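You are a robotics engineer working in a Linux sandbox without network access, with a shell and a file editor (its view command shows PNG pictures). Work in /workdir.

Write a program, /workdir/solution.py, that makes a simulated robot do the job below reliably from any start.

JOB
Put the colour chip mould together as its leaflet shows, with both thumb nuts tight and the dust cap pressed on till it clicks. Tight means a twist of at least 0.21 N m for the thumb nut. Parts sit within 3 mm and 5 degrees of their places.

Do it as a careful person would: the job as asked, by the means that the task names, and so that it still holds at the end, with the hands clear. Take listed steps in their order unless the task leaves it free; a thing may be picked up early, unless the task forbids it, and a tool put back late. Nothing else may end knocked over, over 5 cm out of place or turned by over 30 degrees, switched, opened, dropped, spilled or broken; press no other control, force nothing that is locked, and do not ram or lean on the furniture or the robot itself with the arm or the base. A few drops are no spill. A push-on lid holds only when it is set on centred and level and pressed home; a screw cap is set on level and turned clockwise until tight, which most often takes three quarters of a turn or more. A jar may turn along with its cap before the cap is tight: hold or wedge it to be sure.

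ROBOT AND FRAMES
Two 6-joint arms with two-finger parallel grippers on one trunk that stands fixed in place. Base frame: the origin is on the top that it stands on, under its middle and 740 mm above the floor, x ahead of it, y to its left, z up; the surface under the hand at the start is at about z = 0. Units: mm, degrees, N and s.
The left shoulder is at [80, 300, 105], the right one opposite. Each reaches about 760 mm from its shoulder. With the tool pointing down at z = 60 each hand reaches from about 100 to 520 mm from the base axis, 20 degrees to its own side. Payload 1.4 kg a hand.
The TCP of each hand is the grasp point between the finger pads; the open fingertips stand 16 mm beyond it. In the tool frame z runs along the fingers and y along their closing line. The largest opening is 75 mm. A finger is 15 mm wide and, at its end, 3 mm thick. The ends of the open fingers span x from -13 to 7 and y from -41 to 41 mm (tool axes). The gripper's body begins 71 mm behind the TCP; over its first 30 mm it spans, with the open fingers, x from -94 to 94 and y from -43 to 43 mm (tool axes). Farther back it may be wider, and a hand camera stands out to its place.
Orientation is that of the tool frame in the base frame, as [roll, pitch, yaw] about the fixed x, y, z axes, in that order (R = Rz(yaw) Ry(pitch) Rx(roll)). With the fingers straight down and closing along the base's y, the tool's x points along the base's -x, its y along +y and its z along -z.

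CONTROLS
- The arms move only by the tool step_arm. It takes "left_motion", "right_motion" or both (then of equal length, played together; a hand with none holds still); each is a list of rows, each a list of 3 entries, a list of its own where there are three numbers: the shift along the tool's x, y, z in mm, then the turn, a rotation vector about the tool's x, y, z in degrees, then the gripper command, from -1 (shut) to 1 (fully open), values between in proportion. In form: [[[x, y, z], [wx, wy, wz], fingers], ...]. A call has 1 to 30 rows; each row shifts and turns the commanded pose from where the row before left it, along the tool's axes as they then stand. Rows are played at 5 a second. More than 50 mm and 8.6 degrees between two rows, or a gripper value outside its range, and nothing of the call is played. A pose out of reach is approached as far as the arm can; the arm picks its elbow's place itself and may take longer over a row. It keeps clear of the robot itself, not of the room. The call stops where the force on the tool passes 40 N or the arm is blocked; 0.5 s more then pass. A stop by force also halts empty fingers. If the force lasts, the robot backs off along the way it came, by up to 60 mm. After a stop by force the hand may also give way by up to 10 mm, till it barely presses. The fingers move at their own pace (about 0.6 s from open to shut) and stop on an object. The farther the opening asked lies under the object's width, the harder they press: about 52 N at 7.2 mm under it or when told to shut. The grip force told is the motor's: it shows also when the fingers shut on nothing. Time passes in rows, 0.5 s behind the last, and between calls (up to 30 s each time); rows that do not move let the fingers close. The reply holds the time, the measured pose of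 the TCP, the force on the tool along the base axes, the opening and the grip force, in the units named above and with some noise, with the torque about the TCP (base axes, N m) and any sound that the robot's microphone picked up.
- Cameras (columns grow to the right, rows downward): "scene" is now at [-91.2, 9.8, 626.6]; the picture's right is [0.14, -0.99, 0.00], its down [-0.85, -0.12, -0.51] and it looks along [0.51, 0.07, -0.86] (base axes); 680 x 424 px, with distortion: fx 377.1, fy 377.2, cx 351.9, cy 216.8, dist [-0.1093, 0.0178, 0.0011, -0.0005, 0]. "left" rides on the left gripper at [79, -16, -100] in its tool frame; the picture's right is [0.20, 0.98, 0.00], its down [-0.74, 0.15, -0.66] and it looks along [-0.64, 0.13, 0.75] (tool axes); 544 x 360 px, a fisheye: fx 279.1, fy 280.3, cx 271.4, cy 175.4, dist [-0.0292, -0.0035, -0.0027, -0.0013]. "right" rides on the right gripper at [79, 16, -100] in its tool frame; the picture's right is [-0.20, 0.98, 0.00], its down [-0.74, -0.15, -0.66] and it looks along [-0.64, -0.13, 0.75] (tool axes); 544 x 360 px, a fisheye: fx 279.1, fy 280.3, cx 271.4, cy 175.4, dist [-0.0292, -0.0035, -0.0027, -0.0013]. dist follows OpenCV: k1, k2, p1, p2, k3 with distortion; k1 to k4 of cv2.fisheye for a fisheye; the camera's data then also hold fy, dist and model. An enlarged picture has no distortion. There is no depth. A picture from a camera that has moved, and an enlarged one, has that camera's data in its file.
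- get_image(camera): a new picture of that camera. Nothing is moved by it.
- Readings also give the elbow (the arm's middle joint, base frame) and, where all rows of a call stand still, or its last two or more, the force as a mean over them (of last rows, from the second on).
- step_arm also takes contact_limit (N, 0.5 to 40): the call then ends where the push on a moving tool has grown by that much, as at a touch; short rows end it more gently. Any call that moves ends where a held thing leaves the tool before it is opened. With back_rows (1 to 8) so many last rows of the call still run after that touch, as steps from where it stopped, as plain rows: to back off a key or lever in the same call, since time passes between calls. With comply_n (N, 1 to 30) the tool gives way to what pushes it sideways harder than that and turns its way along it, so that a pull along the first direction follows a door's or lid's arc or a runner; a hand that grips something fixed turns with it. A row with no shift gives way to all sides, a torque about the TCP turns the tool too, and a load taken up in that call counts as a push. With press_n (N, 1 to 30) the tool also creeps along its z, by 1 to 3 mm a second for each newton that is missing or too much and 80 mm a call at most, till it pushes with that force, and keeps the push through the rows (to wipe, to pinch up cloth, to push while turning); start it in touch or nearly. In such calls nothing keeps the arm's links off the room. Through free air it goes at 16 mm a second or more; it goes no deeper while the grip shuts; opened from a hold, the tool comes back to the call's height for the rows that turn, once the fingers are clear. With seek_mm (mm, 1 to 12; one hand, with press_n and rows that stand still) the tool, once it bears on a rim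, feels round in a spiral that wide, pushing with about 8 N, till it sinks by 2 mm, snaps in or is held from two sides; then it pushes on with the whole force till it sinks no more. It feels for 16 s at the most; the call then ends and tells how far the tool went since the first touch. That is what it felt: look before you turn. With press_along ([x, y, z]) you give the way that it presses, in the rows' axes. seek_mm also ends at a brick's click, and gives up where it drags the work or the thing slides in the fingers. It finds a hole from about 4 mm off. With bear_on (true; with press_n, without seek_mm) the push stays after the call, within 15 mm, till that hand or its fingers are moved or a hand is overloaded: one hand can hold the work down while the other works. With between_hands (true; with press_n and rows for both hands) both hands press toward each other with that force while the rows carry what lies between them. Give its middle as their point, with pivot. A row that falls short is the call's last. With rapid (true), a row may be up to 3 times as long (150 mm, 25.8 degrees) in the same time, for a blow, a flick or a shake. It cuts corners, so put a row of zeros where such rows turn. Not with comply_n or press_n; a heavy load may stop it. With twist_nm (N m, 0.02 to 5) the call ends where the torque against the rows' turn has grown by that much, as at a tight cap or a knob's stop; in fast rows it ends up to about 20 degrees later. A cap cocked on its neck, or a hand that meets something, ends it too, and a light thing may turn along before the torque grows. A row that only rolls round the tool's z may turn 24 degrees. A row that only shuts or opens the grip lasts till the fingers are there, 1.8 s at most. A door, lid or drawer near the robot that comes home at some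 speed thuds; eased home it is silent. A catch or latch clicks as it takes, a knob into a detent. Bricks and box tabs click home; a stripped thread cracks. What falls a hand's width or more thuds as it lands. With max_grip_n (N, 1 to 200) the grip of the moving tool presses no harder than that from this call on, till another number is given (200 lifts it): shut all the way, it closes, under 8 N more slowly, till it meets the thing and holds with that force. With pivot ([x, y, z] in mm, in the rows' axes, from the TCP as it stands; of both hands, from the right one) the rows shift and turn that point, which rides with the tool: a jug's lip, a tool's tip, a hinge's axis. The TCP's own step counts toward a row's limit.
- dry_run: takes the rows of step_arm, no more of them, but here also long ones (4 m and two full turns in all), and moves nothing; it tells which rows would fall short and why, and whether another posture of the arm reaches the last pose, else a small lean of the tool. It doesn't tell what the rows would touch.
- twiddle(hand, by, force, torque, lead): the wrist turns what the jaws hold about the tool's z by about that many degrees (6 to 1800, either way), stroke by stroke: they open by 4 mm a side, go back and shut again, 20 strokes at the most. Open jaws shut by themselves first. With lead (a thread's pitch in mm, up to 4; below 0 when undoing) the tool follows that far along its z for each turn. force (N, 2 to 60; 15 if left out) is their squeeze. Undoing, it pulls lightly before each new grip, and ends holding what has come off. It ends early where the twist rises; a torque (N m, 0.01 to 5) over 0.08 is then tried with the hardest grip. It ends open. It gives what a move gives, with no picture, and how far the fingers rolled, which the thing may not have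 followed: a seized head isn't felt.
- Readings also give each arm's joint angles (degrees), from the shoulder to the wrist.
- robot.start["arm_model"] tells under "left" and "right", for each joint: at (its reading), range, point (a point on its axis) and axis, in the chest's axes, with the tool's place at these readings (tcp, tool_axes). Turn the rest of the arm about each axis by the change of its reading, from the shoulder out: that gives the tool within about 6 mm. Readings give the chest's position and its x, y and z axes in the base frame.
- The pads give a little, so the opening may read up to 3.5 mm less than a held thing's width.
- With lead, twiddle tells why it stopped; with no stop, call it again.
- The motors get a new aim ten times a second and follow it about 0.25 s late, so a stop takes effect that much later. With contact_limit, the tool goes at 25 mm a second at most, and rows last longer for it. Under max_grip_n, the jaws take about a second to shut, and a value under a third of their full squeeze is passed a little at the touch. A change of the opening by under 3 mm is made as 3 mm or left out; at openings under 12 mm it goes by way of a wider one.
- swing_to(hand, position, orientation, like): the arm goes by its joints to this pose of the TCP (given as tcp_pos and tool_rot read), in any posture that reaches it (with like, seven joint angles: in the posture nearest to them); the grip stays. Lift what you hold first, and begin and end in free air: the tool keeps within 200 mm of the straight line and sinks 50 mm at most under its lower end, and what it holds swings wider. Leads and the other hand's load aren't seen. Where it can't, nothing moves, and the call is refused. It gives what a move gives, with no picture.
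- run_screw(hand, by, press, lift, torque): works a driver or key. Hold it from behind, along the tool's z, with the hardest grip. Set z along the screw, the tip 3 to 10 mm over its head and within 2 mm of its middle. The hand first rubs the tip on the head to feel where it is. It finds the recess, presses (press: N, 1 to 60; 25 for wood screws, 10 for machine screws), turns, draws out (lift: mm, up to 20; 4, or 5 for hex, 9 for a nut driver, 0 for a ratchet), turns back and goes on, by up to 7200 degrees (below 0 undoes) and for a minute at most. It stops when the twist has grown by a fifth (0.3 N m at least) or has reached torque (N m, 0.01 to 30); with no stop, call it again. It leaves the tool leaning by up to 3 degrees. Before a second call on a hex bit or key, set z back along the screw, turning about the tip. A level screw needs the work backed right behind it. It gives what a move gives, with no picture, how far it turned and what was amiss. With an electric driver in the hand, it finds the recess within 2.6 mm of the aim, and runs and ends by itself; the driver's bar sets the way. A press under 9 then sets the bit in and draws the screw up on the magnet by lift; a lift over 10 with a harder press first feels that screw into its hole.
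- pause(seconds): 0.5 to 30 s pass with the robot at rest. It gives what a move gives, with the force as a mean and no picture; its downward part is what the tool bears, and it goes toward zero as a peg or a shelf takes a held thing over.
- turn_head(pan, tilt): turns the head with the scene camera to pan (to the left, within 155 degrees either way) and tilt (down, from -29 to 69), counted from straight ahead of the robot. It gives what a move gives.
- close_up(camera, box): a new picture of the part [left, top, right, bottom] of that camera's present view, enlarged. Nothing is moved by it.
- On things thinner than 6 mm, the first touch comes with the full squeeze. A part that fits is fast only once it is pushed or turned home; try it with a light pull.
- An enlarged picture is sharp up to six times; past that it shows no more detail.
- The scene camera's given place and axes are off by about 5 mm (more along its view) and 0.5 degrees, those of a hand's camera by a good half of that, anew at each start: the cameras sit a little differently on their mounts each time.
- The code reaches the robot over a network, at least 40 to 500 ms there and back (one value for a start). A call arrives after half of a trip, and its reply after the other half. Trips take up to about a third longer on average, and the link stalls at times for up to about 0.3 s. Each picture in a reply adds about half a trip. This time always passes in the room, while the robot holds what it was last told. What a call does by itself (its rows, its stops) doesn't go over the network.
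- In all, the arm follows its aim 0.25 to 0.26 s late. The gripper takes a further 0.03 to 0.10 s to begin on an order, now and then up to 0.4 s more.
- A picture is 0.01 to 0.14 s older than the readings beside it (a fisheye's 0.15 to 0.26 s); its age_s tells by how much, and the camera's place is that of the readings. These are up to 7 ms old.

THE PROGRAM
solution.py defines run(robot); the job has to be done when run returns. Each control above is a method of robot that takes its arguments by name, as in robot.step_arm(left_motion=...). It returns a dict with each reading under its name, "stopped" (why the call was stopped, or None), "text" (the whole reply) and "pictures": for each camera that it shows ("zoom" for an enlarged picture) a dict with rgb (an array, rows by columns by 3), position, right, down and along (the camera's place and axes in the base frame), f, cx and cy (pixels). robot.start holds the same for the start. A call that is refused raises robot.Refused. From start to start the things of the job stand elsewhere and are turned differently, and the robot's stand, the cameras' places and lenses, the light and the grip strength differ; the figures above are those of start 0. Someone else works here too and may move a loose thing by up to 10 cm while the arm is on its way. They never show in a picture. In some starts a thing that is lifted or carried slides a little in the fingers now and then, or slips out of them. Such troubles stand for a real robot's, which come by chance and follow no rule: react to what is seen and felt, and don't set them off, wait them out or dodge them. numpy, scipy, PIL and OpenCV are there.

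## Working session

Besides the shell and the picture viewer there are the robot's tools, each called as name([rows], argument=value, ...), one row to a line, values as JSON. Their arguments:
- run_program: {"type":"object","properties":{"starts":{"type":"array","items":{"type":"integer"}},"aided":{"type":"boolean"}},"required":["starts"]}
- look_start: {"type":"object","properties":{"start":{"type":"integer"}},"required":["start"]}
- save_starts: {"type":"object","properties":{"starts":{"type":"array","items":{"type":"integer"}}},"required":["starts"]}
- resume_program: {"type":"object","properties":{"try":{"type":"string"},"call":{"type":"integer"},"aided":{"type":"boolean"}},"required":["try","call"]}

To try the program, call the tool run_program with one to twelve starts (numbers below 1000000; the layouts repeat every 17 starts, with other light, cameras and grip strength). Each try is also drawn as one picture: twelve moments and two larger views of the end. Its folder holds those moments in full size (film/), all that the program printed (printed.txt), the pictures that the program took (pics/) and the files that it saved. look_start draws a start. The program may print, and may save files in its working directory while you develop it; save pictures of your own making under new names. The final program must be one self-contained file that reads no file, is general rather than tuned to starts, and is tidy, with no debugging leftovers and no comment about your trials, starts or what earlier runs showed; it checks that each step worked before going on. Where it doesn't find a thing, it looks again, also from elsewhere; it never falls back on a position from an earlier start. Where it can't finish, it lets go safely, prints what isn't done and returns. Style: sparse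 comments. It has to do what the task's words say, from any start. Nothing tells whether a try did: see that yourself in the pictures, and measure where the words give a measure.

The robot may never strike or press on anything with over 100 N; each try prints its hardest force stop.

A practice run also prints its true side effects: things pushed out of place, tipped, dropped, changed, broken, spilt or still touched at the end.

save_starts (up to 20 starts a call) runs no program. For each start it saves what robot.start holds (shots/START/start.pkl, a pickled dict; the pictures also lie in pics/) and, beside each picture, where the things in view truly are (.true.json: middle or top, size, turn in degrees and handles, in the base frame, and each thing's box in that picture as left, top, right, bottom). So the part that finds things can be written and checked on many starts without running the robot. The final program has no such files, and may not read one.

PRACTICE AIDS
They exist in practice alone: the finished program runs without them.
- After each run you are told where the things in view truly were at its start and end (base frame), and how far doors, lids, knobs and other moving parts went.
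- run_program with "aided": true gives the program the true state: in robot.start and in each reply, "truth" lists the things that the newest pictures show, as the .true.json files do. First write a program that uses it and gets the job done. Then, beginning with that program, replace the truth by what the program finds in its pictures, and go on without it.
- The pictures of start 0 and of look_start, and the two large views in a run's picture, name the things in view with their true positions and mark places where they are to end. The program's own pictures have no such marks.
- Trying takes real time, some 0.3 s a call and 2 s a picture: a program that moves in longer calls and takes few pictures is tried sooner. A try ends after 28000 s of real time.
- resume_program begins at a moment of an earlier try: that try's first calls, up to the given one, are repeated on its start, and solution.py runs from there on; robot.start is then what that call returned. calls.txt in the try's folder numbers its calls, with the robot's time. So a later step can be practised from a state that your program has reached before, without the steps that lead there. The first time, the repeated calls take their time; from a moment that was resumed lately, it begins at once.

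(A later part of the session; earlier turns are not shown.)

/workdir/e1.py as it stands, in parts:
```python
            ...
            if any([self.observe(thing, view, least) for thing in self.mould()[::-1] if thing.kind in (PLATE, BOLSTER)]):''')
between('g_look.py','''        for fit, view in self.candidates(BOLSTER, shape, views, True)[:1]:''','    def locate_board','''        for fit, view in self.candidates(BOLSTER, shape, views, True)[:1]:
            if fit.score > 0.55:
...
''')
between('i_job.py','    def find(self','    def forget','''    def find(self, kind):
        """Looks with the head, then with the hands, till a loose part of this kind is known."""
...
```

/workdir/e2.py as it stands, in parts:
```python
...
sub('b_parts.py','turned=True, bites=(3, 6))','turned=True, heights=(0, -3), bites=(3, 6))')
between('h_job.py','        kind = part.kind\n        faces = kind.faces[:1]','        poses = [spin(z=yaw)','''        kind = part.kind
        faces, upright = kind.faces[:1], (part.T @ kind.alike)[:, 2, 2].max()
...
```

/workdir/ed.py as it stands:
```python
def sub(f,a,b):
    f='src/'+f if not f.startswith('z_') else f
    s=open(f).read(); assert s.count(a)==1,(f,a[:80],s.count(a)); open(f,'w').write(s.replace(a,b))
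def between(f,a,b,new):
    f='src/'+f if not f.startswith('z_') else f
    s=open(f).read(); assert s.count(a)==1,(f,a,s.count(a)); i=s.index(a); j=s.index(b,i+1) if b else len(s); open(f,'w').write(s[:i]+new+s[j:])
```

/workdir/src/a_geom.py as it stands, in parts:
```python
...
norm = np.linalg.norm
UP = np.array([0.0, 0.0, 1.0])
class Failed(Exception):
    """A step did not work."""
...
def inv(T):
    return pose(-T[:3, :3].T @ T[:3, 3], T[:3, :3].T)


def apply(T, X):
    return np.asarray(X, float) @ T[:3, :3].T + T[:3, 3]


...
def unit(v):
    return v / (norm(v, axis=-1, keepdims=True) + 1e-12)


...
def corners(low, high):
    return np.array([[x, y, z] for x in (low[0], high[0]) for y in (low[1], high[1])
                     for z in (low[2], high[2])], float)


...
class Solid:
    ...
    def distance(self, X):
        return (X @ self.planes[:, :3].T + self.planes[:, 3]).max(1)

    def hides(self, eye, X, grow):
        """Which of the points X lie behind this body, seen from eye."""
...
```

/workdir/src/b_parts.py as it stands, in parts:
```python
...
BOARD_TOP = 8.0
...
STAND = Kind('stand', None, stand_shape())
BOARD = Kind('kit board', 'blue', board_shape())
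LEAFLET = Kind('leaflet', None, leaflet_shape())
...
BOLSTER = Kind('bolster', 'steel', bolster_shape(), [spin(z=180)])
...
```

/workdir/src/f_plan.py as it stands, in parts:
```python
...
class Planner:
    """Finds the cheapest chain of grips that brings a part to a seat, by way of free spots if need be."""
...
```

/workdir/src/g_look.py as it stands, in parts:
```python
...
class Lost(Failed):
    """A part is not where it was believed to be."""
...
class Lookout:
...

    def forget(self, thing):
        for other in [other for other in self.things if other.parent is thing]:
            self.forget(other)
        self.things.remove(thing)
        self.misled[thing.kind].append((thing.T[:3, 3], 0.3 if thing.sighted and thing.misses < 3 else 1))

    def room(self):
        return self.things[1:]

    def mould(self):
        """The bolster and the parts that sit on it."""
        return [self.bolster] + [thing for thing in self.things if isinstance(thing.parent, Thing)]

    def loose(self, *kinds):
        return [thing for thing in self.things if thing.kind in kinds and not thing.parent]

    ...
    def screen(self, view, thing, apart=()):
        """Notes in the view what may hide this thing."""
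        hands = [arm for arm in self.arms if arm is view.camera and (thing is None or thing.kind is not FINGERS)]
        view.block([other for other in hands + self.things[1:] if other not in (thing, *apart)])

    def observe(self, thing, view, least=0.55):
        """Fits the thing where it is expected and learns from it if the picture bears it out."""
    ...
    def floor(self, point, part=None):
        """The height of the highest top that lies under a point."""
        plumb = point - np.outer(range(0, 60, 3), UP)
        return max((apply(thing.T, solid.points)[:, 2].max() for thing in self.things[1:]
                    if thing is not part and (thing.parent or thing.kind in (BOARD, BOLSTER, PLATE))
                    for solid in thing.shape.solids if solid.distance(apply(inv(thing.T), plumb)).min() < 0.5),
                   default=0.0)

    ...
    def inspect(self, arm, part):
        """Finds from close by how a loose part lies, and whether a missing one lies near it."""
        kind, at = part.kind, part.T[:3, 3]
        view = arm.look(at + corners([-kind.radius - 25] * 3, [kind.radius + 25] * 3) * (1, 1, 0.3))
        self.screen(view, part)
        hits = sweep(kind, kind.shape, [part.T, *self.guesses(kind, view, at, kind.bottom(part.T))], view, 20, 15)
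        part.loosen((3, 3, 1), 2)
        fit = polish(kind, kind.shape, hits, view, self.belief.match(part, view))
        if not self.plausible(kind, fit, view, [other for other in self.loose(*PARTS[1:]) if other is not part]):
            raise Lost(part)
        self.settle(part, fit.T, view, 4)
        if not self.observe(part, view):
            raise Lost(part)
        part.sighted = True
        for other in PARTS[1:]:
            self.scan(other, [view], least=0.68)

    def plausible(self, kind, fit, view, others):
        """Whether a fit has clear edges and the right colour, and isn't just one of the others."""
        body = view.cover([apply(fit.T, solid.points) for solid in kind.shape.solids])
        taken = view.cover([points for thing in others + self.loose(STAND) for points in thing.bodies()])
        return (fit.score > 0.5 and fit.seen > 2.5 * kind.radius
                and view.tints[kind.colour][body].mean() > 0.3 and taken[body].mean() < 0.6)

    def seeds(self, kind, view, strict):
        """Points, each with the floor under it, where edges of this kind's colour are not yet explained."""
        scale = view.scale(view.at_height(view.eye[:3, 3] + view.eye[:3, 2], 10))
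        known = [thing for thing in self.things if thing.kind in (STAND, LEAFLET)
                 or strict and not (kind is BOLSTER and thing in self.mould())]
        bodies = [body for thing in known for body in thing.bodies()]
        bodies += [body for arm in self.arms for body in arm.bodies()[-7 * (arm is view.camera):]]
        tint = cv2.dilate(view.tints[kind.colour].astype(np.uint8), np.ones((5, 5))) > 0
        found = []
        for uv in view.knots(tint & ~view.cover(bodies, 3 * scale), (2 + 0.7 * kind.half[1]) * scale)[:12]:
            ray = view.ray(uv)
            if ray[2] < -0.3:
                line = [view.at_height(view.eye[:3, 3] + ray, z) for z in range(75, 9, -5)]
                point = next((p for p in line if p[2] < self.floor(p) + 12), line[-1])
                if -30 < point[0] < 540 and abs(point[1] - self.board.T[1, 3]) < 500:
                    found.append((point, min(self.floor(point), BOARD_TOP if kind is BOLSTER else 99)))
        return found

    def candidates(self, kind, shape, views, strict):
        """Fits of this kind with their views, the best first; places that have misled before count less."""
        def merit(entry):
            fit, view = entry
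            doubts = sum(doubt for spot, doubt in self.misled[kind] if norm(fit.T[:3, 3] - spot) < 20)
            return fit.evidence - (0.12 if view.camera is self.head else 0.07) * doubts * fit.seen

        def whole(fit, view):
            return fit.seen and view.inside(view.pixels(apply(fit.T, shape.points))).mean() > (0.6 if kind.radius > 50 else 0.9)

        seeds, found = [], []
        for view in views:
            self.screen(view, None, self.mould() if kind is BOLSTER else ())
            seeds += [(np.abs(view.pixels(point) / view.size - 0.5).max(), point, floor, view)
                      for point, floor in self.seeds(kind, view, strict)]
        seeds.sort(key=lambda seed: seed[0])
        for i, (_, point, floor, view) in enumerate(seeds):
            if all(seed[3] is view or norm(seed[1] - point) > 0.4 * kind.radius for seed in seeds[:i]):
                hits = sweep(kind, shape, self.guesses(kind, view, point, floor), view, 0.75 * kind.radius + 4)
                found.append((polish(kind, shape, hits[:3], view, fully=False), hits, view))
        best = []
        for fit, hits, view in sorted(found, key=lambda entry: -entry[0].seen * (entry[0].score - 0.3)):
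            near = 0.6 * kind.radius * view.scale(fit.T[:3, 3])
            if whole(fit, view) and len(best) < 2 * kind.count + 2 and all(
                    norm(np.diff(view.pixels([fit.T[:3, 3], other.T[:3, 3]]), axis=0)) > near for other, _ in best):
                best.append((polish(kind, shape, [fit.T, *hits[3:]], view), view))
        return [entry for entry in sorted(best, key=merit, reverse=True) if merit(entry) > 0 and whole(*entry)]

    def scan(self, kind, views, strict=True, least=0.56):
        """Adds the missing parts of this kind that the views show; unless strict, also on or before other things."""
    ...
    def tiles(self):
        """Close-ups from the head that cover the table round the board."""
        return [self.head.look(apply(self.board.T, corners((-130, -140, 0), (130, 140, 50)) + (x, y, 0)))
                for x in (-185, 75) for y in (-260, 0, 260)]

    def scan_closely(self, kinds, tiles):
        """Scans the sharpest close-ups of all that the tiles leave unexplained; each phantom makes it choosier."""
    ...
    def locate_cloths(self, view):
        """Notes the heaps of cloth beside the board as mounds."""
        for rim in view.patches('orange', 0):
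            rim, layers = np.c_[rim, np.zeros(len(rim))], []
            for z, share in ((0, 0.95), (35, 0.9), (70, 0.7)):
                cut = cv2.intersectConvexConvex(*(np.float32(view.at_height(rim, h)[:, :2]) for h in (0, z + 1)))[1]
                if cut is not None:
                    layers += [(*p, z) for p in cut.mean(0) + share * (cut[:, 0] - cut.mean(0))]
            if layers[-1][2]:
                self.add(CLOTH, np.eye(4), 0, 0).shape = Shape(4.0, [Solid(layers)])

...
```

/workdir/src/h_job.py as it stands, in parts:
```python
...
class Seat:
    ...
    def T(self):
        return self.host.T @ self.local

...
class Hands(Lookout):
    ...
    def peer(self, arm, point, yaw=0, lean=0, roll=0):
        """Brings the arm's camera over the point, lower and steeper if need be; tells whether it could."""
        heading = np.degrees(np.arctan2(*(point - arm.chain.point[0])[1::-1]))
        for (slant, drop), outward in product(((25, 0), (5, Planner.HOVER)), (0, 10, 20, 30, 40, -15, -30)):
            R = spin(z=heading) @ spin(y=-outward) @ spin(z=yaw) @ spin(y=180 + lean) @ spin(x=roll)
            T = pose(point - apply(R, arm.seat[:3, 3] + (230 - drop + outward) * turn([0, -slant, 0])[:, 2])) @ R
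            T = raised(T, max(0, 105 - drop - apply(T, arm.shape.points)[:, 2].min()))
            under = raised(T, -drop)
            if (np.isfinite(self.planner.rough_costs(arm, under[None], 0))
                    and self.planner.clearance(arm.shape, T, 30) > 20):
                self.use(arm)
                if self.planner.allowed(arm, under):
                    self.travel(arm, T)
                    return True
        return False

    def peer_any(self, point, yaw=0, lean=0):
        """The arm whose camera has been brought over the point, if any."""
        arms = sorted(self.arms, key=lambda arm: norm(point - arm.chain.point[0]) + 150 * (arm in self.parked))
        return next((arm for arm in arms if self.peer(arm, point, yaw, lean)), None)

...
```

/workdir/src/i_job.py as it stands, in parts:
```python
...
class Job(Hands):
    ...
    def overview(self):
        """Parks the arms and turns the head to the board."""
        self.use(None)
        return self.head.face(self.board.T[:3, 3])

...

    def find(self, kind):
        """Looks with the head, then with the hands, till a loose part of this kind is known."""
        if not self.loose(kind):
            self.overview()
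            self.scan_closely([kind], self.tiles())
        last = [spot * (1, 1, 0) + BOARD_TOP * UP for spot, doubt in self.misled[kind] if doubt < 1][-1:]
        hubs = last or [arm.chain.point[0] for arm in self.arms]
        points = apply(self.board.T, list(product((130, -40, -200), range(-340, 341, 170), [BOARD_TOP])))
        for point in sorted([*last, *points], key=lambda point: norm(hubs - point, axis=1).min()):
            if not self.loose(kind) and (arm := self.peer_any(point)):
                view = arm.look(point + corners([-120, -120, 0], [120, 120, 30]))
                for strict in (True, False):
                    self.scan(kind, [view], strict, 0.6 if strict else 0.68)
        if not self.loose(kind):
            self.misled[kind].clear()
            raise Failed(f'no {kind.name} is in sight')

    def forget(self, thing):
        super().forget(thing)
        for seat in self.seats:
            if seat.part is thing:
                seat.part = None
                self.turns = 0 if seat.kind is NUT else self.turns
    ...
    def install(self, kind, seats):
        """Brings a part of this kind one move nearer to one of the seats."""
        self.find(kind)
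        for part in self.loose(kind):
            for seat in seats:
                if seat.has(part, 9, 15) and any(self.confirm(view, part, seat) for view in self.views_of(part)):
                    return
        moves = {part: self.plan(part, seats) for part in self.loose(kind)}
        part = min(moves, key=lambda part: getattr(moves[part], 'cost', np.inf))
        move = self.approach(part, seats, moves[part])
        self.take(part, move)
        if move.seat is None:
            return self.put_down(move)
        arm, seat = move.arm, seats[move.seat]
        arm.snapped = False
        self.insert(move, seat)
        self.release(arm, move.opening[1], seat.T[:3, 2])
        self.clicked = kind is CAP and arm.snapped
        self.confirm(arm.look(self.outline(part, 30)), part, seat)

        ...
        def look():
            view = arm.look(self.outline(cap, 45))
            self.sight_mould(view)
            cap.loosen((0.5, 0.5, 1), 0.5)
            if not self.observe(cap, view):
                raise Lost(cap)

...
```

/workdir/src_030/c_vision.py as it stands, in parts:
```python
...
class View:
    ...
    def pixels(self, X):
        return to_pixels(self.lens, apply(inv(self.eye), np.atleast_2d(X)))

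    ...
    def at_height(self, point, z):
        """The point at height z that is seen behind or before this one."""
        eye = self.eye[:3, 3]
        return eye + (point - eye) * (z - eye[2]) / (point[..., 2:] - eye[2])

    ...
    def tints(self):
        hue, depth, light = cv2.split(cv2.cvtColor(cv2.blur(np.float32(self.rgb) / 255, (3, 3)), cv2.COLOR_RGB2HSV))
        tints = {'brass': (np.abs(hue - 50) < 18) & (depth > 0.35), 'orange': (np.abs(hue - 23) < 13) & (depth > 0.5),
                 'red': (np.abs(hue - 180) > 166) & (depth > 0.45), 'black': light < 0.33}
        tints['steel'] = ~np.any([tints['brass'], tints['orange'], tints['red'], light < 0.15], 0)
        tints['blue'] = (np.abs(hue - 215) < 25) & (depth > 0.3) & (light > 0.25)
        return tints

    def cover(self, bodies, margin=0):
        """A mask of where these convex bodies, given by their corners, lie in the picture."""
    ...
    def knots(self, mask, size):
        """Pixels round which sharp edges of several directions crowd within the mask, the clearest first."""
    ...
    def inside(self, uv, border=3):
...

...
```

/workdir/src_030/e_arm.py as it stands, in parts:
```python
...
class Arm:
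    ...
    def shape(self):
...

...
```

```bash
cd /workdir && cat > e3.py <<'E'
from ed import *
sub('h_job.py','product(((25, 0), (5, Planner.HOVER))','product(((25, 0), (17, Planner.HOVER))')
between('g_look.py','    def plausible','    def candidates','''    def plausible(self, kind, fit, view, others):
        """Whether a fit has clear edges and the right colour, and isn't just one of the others."""
        body = view.cover([apply(fit.T, solid.points) for solid in kind.shape.solids])
        free = ~view.cover([points for thing in others + self.loose(STAND) for points in thing.bodies()])[body]
        return (fit.score > 0.5 and fit.seen > 2.5 * kind.radius and free.mean() > 0.4
                and view.tints[kind.colour][body][free].mean() > 0.3)

    def robot_in(self, view, margin):
        """A mask of where the robot itself shows."""
        bodies = [body for arm in self.arms for body in arm.bodies()[-7 * (arm is view.camera):]]
        return view.cover(bodies + self.things[0].bodies(), margin)

    def shown(self, view, points, margin):
        """Which of the points a view shows from well above, with a margin of so many pixels."""
        self.screen(view, None)
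        eye, uv = view.eye[:3, 3], view.pixels(points)
        good = view.inside(uv, margin) & (unit(eye - points)[:, 2] > 0.6)
        good[good] = ~self.robot_in(view, margin)[tuple(uv[good, ::-1].astype(int).T)]
        for solid, back in view.blockers:
            good &= ~solid.hides(apply(back, eye), apply(back, points), 0)
        return good

    def hideouts(self, kind):
        """Points all over the table, and the odds that a missing part lies at each."""
        grid = np.array(list(product(range(-270, 181, 30), range(-450, 451, 30), [90])))
        points = apply(self.board.T, grid)
        points[:, 2] = [self.floor(point - 25 * UP) + 10 for point in points]
        odds = np.exp(-norm(np.maximum(np.abs(grid) - BOARD.half, 0)[:, :2], axis=1) / 80)
        for spot in [spot for spot, doubt in self.misled[kind] if doubt < 1][-1:]:
            odds += 5 * np.exp(-(norm((points - spot)[:, :2], axis=1) / 120) ** 2)
        free = np.min([solid.distance(apply(inv(thing.T), points))
                       for thing in self.things for solid in thing.shape.solids], 0) > 5
        return points[free], odds[free]

    def seeds(self, kind, view, strict):
        """Points, each with the floor under it, where edges of this kind's colour are not yet explained."""
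        scale = view.scale(view.at_height(view.eye[:3, 3] + view.eye[:3, 2], 10))
        bodies = [body for thing in self.room() for body in thing.bodies()
                  if thing.kind is LEAFLET or strict and not (kind is BOLSTER and thing in self.mould())]
        tint = cv2.dilate(view.tints[kind.colour].astype(np.uint8), np.ones((5, 5))) > 0
        unexplained = tint & ~view.cover(bodies, 3 * scale) & ~self.robot_in(view, 3 * scale)
        found = []
        for uv in view.knots(unexplained, (2 + 0.7 * kind.half[1]) * scale)[:12]:
            ray = view.ray(uv)
            if ray[2] < -0.3:
                line = [view.at_height(view.eye[:3, 3] + ray, z) for z in range(75, 9, -5)]
                point = next((p for p in line if p[2] < self.floor(p) + 12), line[-1])
                if -30 < point[0] < 540 and abs(point[1] - self.board.T[1, 3]) < 500:
                    found.append((point, min(self.floor(point), BOARD_TOP if kind is BOLSTER else 99)))
        return found

''')
sub('g_look.py','''        if not self.observe(part, view):
            raise Lost(part)
        part.sighted''','''        twins = [other.T[:3, 3] for other in self.things if other.kind is kind and other is not part]
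        if not self.observe(part, view) or any(norm(part.T[:3, 3] - p) < 2 * kind.half.min() - 2 for p in twins):
            raise Lost(part)
        part.sighted''')
sub('g_look.py','''            if layers[-1][2]:
''','''            if len({z for _, _, z in layers}) > 1:
''')
between('i_job.py','    def find(self','    def forget','''    def find(self, kind):
        """Looks for a loose part with the head, then with the hands, first where the head can't see."""
        view = self.overview()
        self.scan_closely([kind], self.tiles())
        points, odds = self.hideouts(kind)
        odds[self.shown(view, points, 12)] *= 0.15
        near = np.exp(-(norm(points[:, None] - points, axis=2) / 70) ** 2)
        for yaw in (0, 50, -50) * 10:
            if self.loose(kind):
                return
            best = (near @ odds).argmax()
            odds *= 1 - 0.6 * near[best]
            if arm := self.peer_any(points[best], yaw):
                view = arm.look(points[best] + corners([-120, -120, 0], [120, 120, 30]))
                for strict in (True, False):
                    self.scan(kind, [view], strict, 0.6 if strict else 0.68)
                odds[self.shown(view, points, 40)] *= 0.1
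        if not self.loose(kind):
            self.misled[kind].clear()
            raise Failed(f'no {kind.name} is in sight')

''')
sub('i_job.py','''        self.find(kind)
        for part''','''        if not self.loose(kind):
            self.find(kind)
        for part''')
E
python3 e3.py && grep -n "Qhull" -A14 runs/031_start91/log.txt | head -60
```

```text
3:   13 TROUBLE QH6154 Qhull precision error: Initial simplex is flat (facet 1 is coplanar with the interior point)
4-
5-While executing:  | qhull i Qt
6:Options selected for Qhull 2020.2.r 2020/08/31:
7-  run-id 200952716  incidence  Qtriangulate  _pre-merge  _zero-centrum
8-  _max-width 3.4e+38  Error-roundoff 4.7e+23  _one-merge 3.3e+24
9-  _near-inside 1.7e+25  Visible-distance 9.4e+23  U-max-coplanar 9.4e+23
10-  Width-outside 1.9e+24  _wide-facet 5.7e+24  _maxoutside 3.8e+24
11-
12-The input to qhull appears to be less than 3 dimensional, or a
13-computation has overflowed.
14-
15:Qhull could not construct a clearly convex simplex from points:
16-- p22(v4): 3.8e+02 4.2e+02    35
17-- p0(v3): 5.5e+02 4.2e+02     0
18-- p24(v2): 3.4e+38 3.4e+38    70
19-- p9(v1): 3.3e+02 4.2e+02     0
20-
21-The center point is coplanar with a facet, or a vertex is coplanar
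22-with a neighboring facet.  The maximum round off error for
23-computing distances is 4.7e+23.  The center point, facets and distances
24-to the center point are as follows:
25-
26-center point 8.507e+37 8.507e+37    26.25
27-
28-facet p0 p24 p9 distance= -8.8
29-facet p22 p24 p9 distance=   21
--
59: call 10 in ['survey', 'locate_cloths', '__init__', 'scipy.spatial._qhull.ConvexHull.__init__', 'scipy.spatial._qhull._Qhull.__init__'] BUG Traceback (most recent call last):
60-  File "solution.py", line 2064, in build
61-    action()
62-    ~~~~~~^^
63-  File "solution.py", line 2105, in g
64-    r=f(self,*a,**k)
65-  File "solution.py", line 1903, in survey
66-    self.locate_cloths(view)
67-    ~~~~~~~~~~~~~~~~~~^^^^^^
68-  File "solution.py", line 1428, in locate_cloths
69-    self.add(CLOTH, np.eye(4), 0, 0).shape = Shape(4.0, [Solid(layers)])
70-                                                         ~~~~~^^^^^^^^
71-  File "solution.py", line 104, in __init__
72-    hull = ConvexHull(points)
73-  File "scipy/spatial/_qhull.pyx", line 2492, in scipy.spatial._qhull.ConvexHull.__init__
74:  File "scipy/spatial/_qhull.pyx", line 356, in scipy.spatial._qhull._Qhull.__init__
75:scipy.spatial._qhull.QhullError: QH6154 Qhull precision error: Initial simplex is flat (facet 1 is coplanar with the interior point)
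76-
77-While executing:  | qhull i Qt
78:Options selected for Qhull 2020.2.r 2020/08/31:
79-  run-id 200952716  incidence  Qtriangulate  _pre-merge  _zero-centrum
80-  _max-width 3.4e+38  Error-roundoff 4.7e+23  _one-merge 3.3e+24
81-  _near-inside 1.7e+25  Visible-distance 9.4e+23  U-max-coplanar 9.4e+23
82-  Width-outside 1.9e+24  _wide-facet 5.7e+24  _maxoutside 3.8e+24
83-
84-The input to qhull appears to be less than 3 dimensional, or a
85-computation has overflowed.
86-
87:Qhull could not construct a clearly convex simplex from points:
88-- p22(v4): 3.8e+02 4.2e+02    35
89-- p0(v3): 5.5e+02 4.2e+02     0
90-- p24(v2): 3.4e+38 3.4e+38    70
```

```bash
cd /workdir; ls; wc -l src/*.py; cat build.sh
```

```text
__pycache__
an4.py
build.sh
cal.pkl
cal.py
dev.py
dims.py
e1.py
e2.py
e3.py
ed.py
errfit.py
exp1.py
exp2.py
exp3.py
exp4.py
fing.py
fits.pkl
kin.py
lg.sh
mkstate.py
mont.py
mounts.pkl
pics
rect.py
runs
shots
show.py
solution.py
src
src_030
start0
t.py
t1.py
t10.py
t11.py
t12.py
t13.py
t14.py
t15.py
t2.py
t3.py
t4.py
t5.py
t6.py
t7.py
t8.py
t9.py
tscan.py
tsurvey.py
v
z_debug.py
z_exp.py
z_state.py
z_truth.py
   212 src/a_geom.py
   169 src/b_parts.py
   283 src/c_vision.py
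   132 src/d_belief.py
   215 src/e_arm.py
   181 src/f_plan.py
   277 src/g_look.py
   321 src/h_job.py
   100 src/h_znuts.py
   227 src/i_job.py
  2117 total
#!/bin/bash
# usage: build.sh [extra dev files]
cd /workdir; cat src/*.py "$@" > solution.py; python3 -m py_compile solution.py
```

```bash
cd /workdir; cat src/g_look.py
```

```text
# ---------------------------------------------------------------- finding things

class Lost(Failed):
    """A part is not where it was believed to be."""

    def __init__(self, part):
        super().__init__(f'the {part.kind.name} is not where it was')
        self.part = part


class Missed(Lost):
    """The fingers have not found a part, which may still lie there."""


class Lookout:
    """Knows the things in the room and finds them."""

    def __init__(self, robot):
        self.robot, self.belief = robot, Belief()
        self.head = Head(robot, self.belief)
        self.arms = [Arm(robot, name, self.belief) for name in ('left', 'right')]
        self.things = []
        self.misled = defaultdict(list)   # by kind: where one was lost, and how likely it had been a phantom
        self.board = self.bolster = None
        self.add(STAND, np.eye(4), 0, 0)

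    def add(self, kind, T, shifts, turns):
        self.things.append(Thing(self.belief, kind, T, spread(T, shifts, turns)))
        return self.things[-1]

    def forget(self, thing):
        for other in [other for other in self.things if other.parent is thing]:
            self.forget(other)
        self.things.remove(thing)
        self.misled[thing.kind].append((thing.T[:3, 3], 0.3 if thing.sighted and thing.misses < 3 else 1))

    def room(self):
        return self.things[1:]

    def mould(self):
        """The bolster and the parts that sit on it."""
        return [self.bolster] + [thing for thing in self.things if isinstance(thing.parent, Thing)]

    def loose(self, *kinds):
        return [thing for thing in self.things if thing.kind in kinds and not thing.parent]

    def missing(self, kind):
        return kind.count - sum(thing.kind is kind for thing in self.things)

    @staticmethod
    def outline(thing, margin=0.0):
        points = thing.shape.points
        return apply(thing.T, corners(points.min(0) - margin, points.max(0) + margin))

    def screen(self, view, thing, apart=()):
        """Notes in the view what may hide this thing."""
        hands = [arm for arm in self.arms if arm is view.camera and (thing is None or thing.kind is not FINGERS)]
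        view.block([other for other in hands + self.things[1:] if other not in (thing, *apart)])

    def observe(self, thing, view, least=0.55):
        """Fits the thing where it is expected and learns from it if the picture bears it out."""
        self.screen(view, thing)
        fit = self.belief.match(thing, view)
        good = fit.score > least and fit.surprise < 40
        if good:
            self.belief.learn(thing, view, fit)
        return good

    def floor(self, point, part=None):
        """The height of the highest top that lies under a point."""
        plumb = point - np.outer(range(0, 60, 3), UP)
        return max((apply(thing.T, solid.points)[:, 2].max() for thing in self.things[1:]
                    if thing is not part and (thing.parent or thing.kind in (BOARD, BOLSTER, PLATE))
                    for solid in thing.shape.solids if solid.distance(apply(inv(thing.T), plumb)).min() < 0.5),
                   default=0.0)

    def settle(self, part, T, view, doubt):
        """Takes the part to be at T, but resting on what lies under it."""
        kind = part.kind
        if kind.turned:
            T = max(T @ kind.alike[::24], key=lambda T: T[2, 2])
            T = pose(T[:3, 3]) @ spin(z=np.degrees(np.arctan2(T[1, 2], T[0, 2]))) @ spin(y=angle(T[:3, 2], UP))
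        up = max([*T[:3, :3].T, *-T[:3, :3].T], key=lambda v: v[2])
        flat = angle(up, UP) < 4
        if flat:
            T = pose(T[:3, 3], swing(up, UP) @ T[:3, :3])
        levels = [self.floor(point, part) for point in T[:3, 3] + ring(0, 0, 0, doubt + 4, 8)]
        if kind is PLATE:
            levels = [max(self.floor(apply(T, (x, 0, 0)), part) for x in range(-70, 71, 5))]
        sunk = min((level - kind.bottom(T) for level in levels), key=abs)
        if abs(sunk) < doubt + 5:
            T = pose(view.at_height(T[:3, 3], T[2, 3] + sunk), T[:3, :3])
        sure = flat and abs(sunk) < doubt + 5 and np.ptp(levels) < 2
        part.put(T, spread(T, (doubt, doubt, 0.6 if sure else 4), (0.4, 0.4, 4) if flat else 4))

    def guesses(self, kind, view, point, floor):
        """All the ways that a part may lie on that floor and be seen at this point; at a ledge it may be tipped."""
        stances = kind.stances
        around = ring(0, 0, 0, 0.8 * kind.radius, 8)
        levels = np.array([self.floor(point * (1, 1, 0) + p + (floor + 12) * UP) for p in around])
        if not kind.turned and 2 < np.ptp(levels) < 15:
            tip = pose(R=turn(550 / kind.radius * unit(np.cross(levels @ around, UP))))
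            stances = stances + [raised(tip @ T, levels.min() - floor - kind.bottom(tip @ T)) for T in stances]
        return [pose(view.at_height(point, floor + T[2, 3]), T[:3, :3]) for T in stances]

    def inspect(self, arm, part):
        """Finds from close by how a loose part lies, and whether a missing one lies near it."""
        kind, at = part.kind, part.T[:3, 3]
        view = arm.look(at + corners([-kind.radius - 25] * 3, [kind.radius + 25] * 3) * (1, 1, 0.3))
        self.screen(view, part)
        hits = sweep(kind, kind.shape, [part.T, *self.guesses(kind, view, at, kind.bottom(part.T))], view, 20, 15)
        part.loosen((3, 3, 1), 2)
        fit = polish(kind, kind.shape, hits, view, self.belief.match(part, view))
        if not self.plausible(kind, fit, view, [other for other in self.loose(*PARTS[1:]) if other is not part]):
            raise Lost(part)
        self.settle(part, fit.T, view, 4)
        twins = [other.T[:3, 3] for other in self.things if other.kind is kind and other is not part]
        if not self.observe(part, view) or any(norm(part.T[:3, 3] - p) < 2 * kind.half.min() - 2 for p in twins):
            raise Lost(part)
        part.sighted = True
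        for other in PARTS[1:]:
            self.scan(other, [view], least=0.68)

    def plausible(self, kind, fit, view, others):
        """Whether a fit has clear edges and the right colour, and isn't just one of the others."""
        body = view.cover([apply(fit.T, solid.points) for solid in kind.shape.solids])
        free = ~view.cover([points for thing in others + self.loose(STAND) for points in thing.bodies()])[body]
        return (fit.score > 0.5 and fit.seen > 2.5 * kind.radius and free.mean() > 0.4
                and view.tints[kind.colour][body][free].mean() > 0.3)

    def robot_in(self, view, margin):
        """A mask of where the robot itself shows."""
        bodies = [body for arm in self.arms for body in arm.bodies()[-7 * (arm is view.camera):]]
        return view.cover(bodies + self.things[0].bodies(), margin)

    def shown(self, view, points, margin):
        """Which of the points a view shows from well above, with a margin of so many pixels."""
        self.screen(view, None)
        eye, uv = view.eye[:3, 3], view.pixels(points)
        good = view.inside(uv, margin) & (unit(eye - points)[:, 2] > 0.6)
        good[good] = ~self.robot_in(view, margin)[tuple(uv[good, ::-1].astype(int).T)]
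        for solid, back in view.blockers:
            good &= ~solid.hides(apply(back, eye), apply(back, points), 0)
        return good

    def hideouts(self, kind):
        """Points all over the table, and the odds that a missing part lies at each."""
        grid = np.array(list(product(range(-270, 181, 30), range(-450, 451, 30), [90])))
        points = apply(self.board.T, grid)
        points[:, 2] = [self.floor(point - 25 * UP) + 10 for point in points]
        odds = np.exp(-norm(np.maximum(np.abs(grid) - BOARD.half, 0)[:, :2], axis=1) / 80)
        for spot in [spot for spot, doubt in self.misled[kind] if doubt < 1][-1:]:
            odds += 5 * np.exp(-(norm((points - spot)[:, :2], axis=1) / 120) ** 2)
        free = np.min([solid.distance(apply(inv(thing.T), points))
                       for thing in self.things for solid in thing.shape.solids], 0) > 5
        return points[free], odds[free]

    def seeds(self, kind, view, strict):
        """Points, each with the floor under it, where edges of this kind's colour are not yet explained."""
        scale = view.scale(view.at_height(view.eye[:3, 3] + view.eye[:3, 2], 10))
        bodies = [body for thing in self.room() for body in thing.bodies()
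                  if thing.kind is LEAFLET or strict and not (kind is BOLSTER and thing in self.mould())]
        tint = cv2.dilate(view.tints[kind.colour].astype(np.uint8), np.ones((5, 5))) > 0
        unexplained = tint & ~view.cover(bodies, 3 * scale) & ~self.robot_in(view, 3 * scale)
        found = []
        for uv in view.knots(unexplained, (2 + 0.7 * kind.half[1]) * scale)[:12]:
            ray = view.ray(uv)
            if ray[2] < -0.3:
                line = [view.at_height(view.eye[:3, 3] + ray, z) for z in range(75, 9, -5)]
                point = next((p for p in line if p[2] < self.floor(p) + 12), line[-1])
                if -30 < point[0] < 540 and abs(point[1] - self.board.T[1, 3]) < 500:
                    found.append((point, min(self.floor(point), BOARD_TOP if kind is BOLSTER else 99)))
        return found

    def candidates(self, kind, shape, views, strict):
        """Fits of this kind with their views, the best first; places that have misled before count less."""
        def merit(entry):
            fit, view = entry
            doubts = sum(doubt for spot, doubt in self.misled[kind] if norm(fit.T[:3, 3] - spot) < 20)
            return fit.evidence - (0.12 if view.camera is self.head else 0.07) * doubts * fit.seen

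        def whole(fit, view):
            return fit.seen and view.inside(view.pixels(apply(fit.T, shape.points))).mean() > (0.6 if kind.radius > 50 else 0.9)

        seeds, found = [], []
        for view in views:
            self.screen(view, None, self.mould() if kind is BOLSTER else ())
            seeds += [(np.abs(view.pixels(point) / view.size - 0.5).max(), point, floor, view)
                      for point, floor in self.seeds(kind, view, strict)]
        seeds.sort(key=lambda seed: seed[0])
        for i, (_, point, floor, view) in enumerate(seeds):
            if all(seed[3] is view or norm(seed[1] - point) > 0.4 * kind.radius for seed in seeds[:i]):
                hits = sweep(kind, shape, self.guesses(kind, view, point, floor), view, 0.75 * kind.radius + 4)
                found.append((polish(kind, shape, hits[:3], view, fully=False), hits, view))
        best = []
        for fit, hits, view in sorted(found, key=lambda entry: -entry[0].seen * (entry[0].score - 0.3)):
            near = 0.6 * kind.radius * view.scale(fit.T[:3, 3])
            if whole(fit, view) and len(best) < 2 * kind.count + 2 and all(
                    norm(np.diff(view.pixels([fit.T[:3, 3], other.T[:3, 3]]), axis=0)) > near for other, _ in best):
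                best.append((polish(kind, shape, [fit.T, *hits[3:]], view), view))
        return [entry for entry in sorted(best, key=merit, reverse=True) if merit(entry) > 0 and whole(*entry)]

    def scan(self, kind, views, strict=True, least=0.56):
        """Adds the missing parts of this kind that the views show; unless strict, also on or before other things."""
        for fit, view in self.candidates(kind, kind.shape, views, strict) if self.missing(kind) else ():
            others = self.loose(*PARTS[1:]) + [thing for thing in self.mould() if strict or thing.kind is kind]
            others += self.loose(BOARD, PLATE, CLOTH) * strict
            if self.missing(kind) and fit.score > least and self.plausible(kind, fit, view, others):
                part = self.add(kind, fit.T, 0, 0)
                self.settle(part, fit.T, view, 10)
                self.observe(part, view, 0.5)

    def tiles(self):
        """Close-ups from the head that cover the table round the board."""
        return [self.head.look(apply(self.board.T, corners((-130, -140, 0), (130, 140, 50)) + (x, y, 0)))
                for x in (-185, 75) for y in (-260, 0, 260)]

    def scan_closely(self, kinds, tiles):
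        """Scans the sharpest close-ups of all that the tiles leave unexplained; each phantom makes it choosier."""
        views = []
        for point, _ in [seed for kind in kinds for tile in tiles for seed in self.seeds(kind, tile, True)]:
            if not any(view.inside(view.pixels(point), 90).all() for view in views):
                views.append(self.head.look([point]))
        for kind in kinds:
            self.scan(kind, tiles if kind is PLATE else views,
                      least=0.56 + 0.04 * sum(doubt == 1 for _, doubt in self.misled[kind]))

    def locate_bolster(self, views):
        """Finds the bolster with all that it carries."""
        shape = bolster_shape()
        for thing in self.mould()[1:]:
            shape.join(thing.shape, inv(self.bolster.T) @ thing.T)
        for fit, view in self.candidates(BOLSTER, shape, views, True)[:1]:
            if fit.score > 0.55:
                known, self.bolster = self.bolster, self.bolster or self.add(BOLSTER, fit.T, 0, 0)
                T = min(fit.T @ BOLSTER.alike, key=lambda T: norm(twist_to(T, self.bolster.T)[3:]))
                if not known or norm(twist_to(T, known.T)) > 18:
                    self.settle(self.bolster, T, view, 10)
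                self.observe(self.bolster, view, 0.45)
                return True
        return False

    def locate_board(self, view):
        patches = view.patches('blue', BOARD_TOP)
        if patches:
            middle, size, yaw = cv2.minAreaRect(patches[0])
            T = shift(*middle) @ spin(z=(yaw + 90 * (size[0] > size[1]) + 90) % 180 - 90)
            self.board = self.board or self.add(BOARD, T, 0, 0)
            self.board.put(T, spread(T, (8, 12, 0), (0, 0, 1.5)))
        return bool(patches)

    def locate_cloths(self, view):
        """Notes the heaps of cloth beside the board as mounds."""
        for rim in view.patches('orange', 0):
            rim, layers = np.c_[rim, np.zeros(len(rim))], []
            for z, share in ((0, 0.95), (35, 0.9), (70, 0.7)):
                cut = cv2.intersectConvexConvex(*(np.float32(view.at_height(rim, h)[:, :2]) for h in (0, z + 1)))[1]
                if cut is not None:
                    layers += [(*p, z) for p in cut.mean(0) + share * (cut[:, 0] - cut.mean(0))]
            if len({z for _, _, z in layers}) > 1:
                self.add(CLOTH, np.eye(4), 0, 0).shape = Shape(4.0, [Solid(layers)])

    def free_spots(self, part):
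        """A few places on the board that lie well clear of everything."""
        probe = Shape(1.0, [block((-1, -1, 0), (1, 1, 1))])
        grid = [apply(self.board.T, (x, y, 15)) for x in range(-105, 106, 30) for y in range(-270, 271, 30)]
        others = [thing for thing in self.things[1:] if thing is not part]
        shapes = [(Shape(1.0, thing.shape.solids[thing is self.board:]), thing.T) for thing in others]
        free = np.array([min(gap(probe, pose(p), shape, T, 70) for shape, T in shapes) for p in grid])
        merit = np.where(free > part.kind.radius + 12, free - 0.1 * norm(grid - self.bolster.T[:3, 3], axis=1), -np.inf)
        spots = []
        while len(spots) < 5 and np.isfinite(merit.max()):
            spots.append(grid[merit.argmax()][:2])
            merit[norm(np.array(grid)[:, :2] - spots[-1], axis=1) < 80] = -np.inf
        return spots
```

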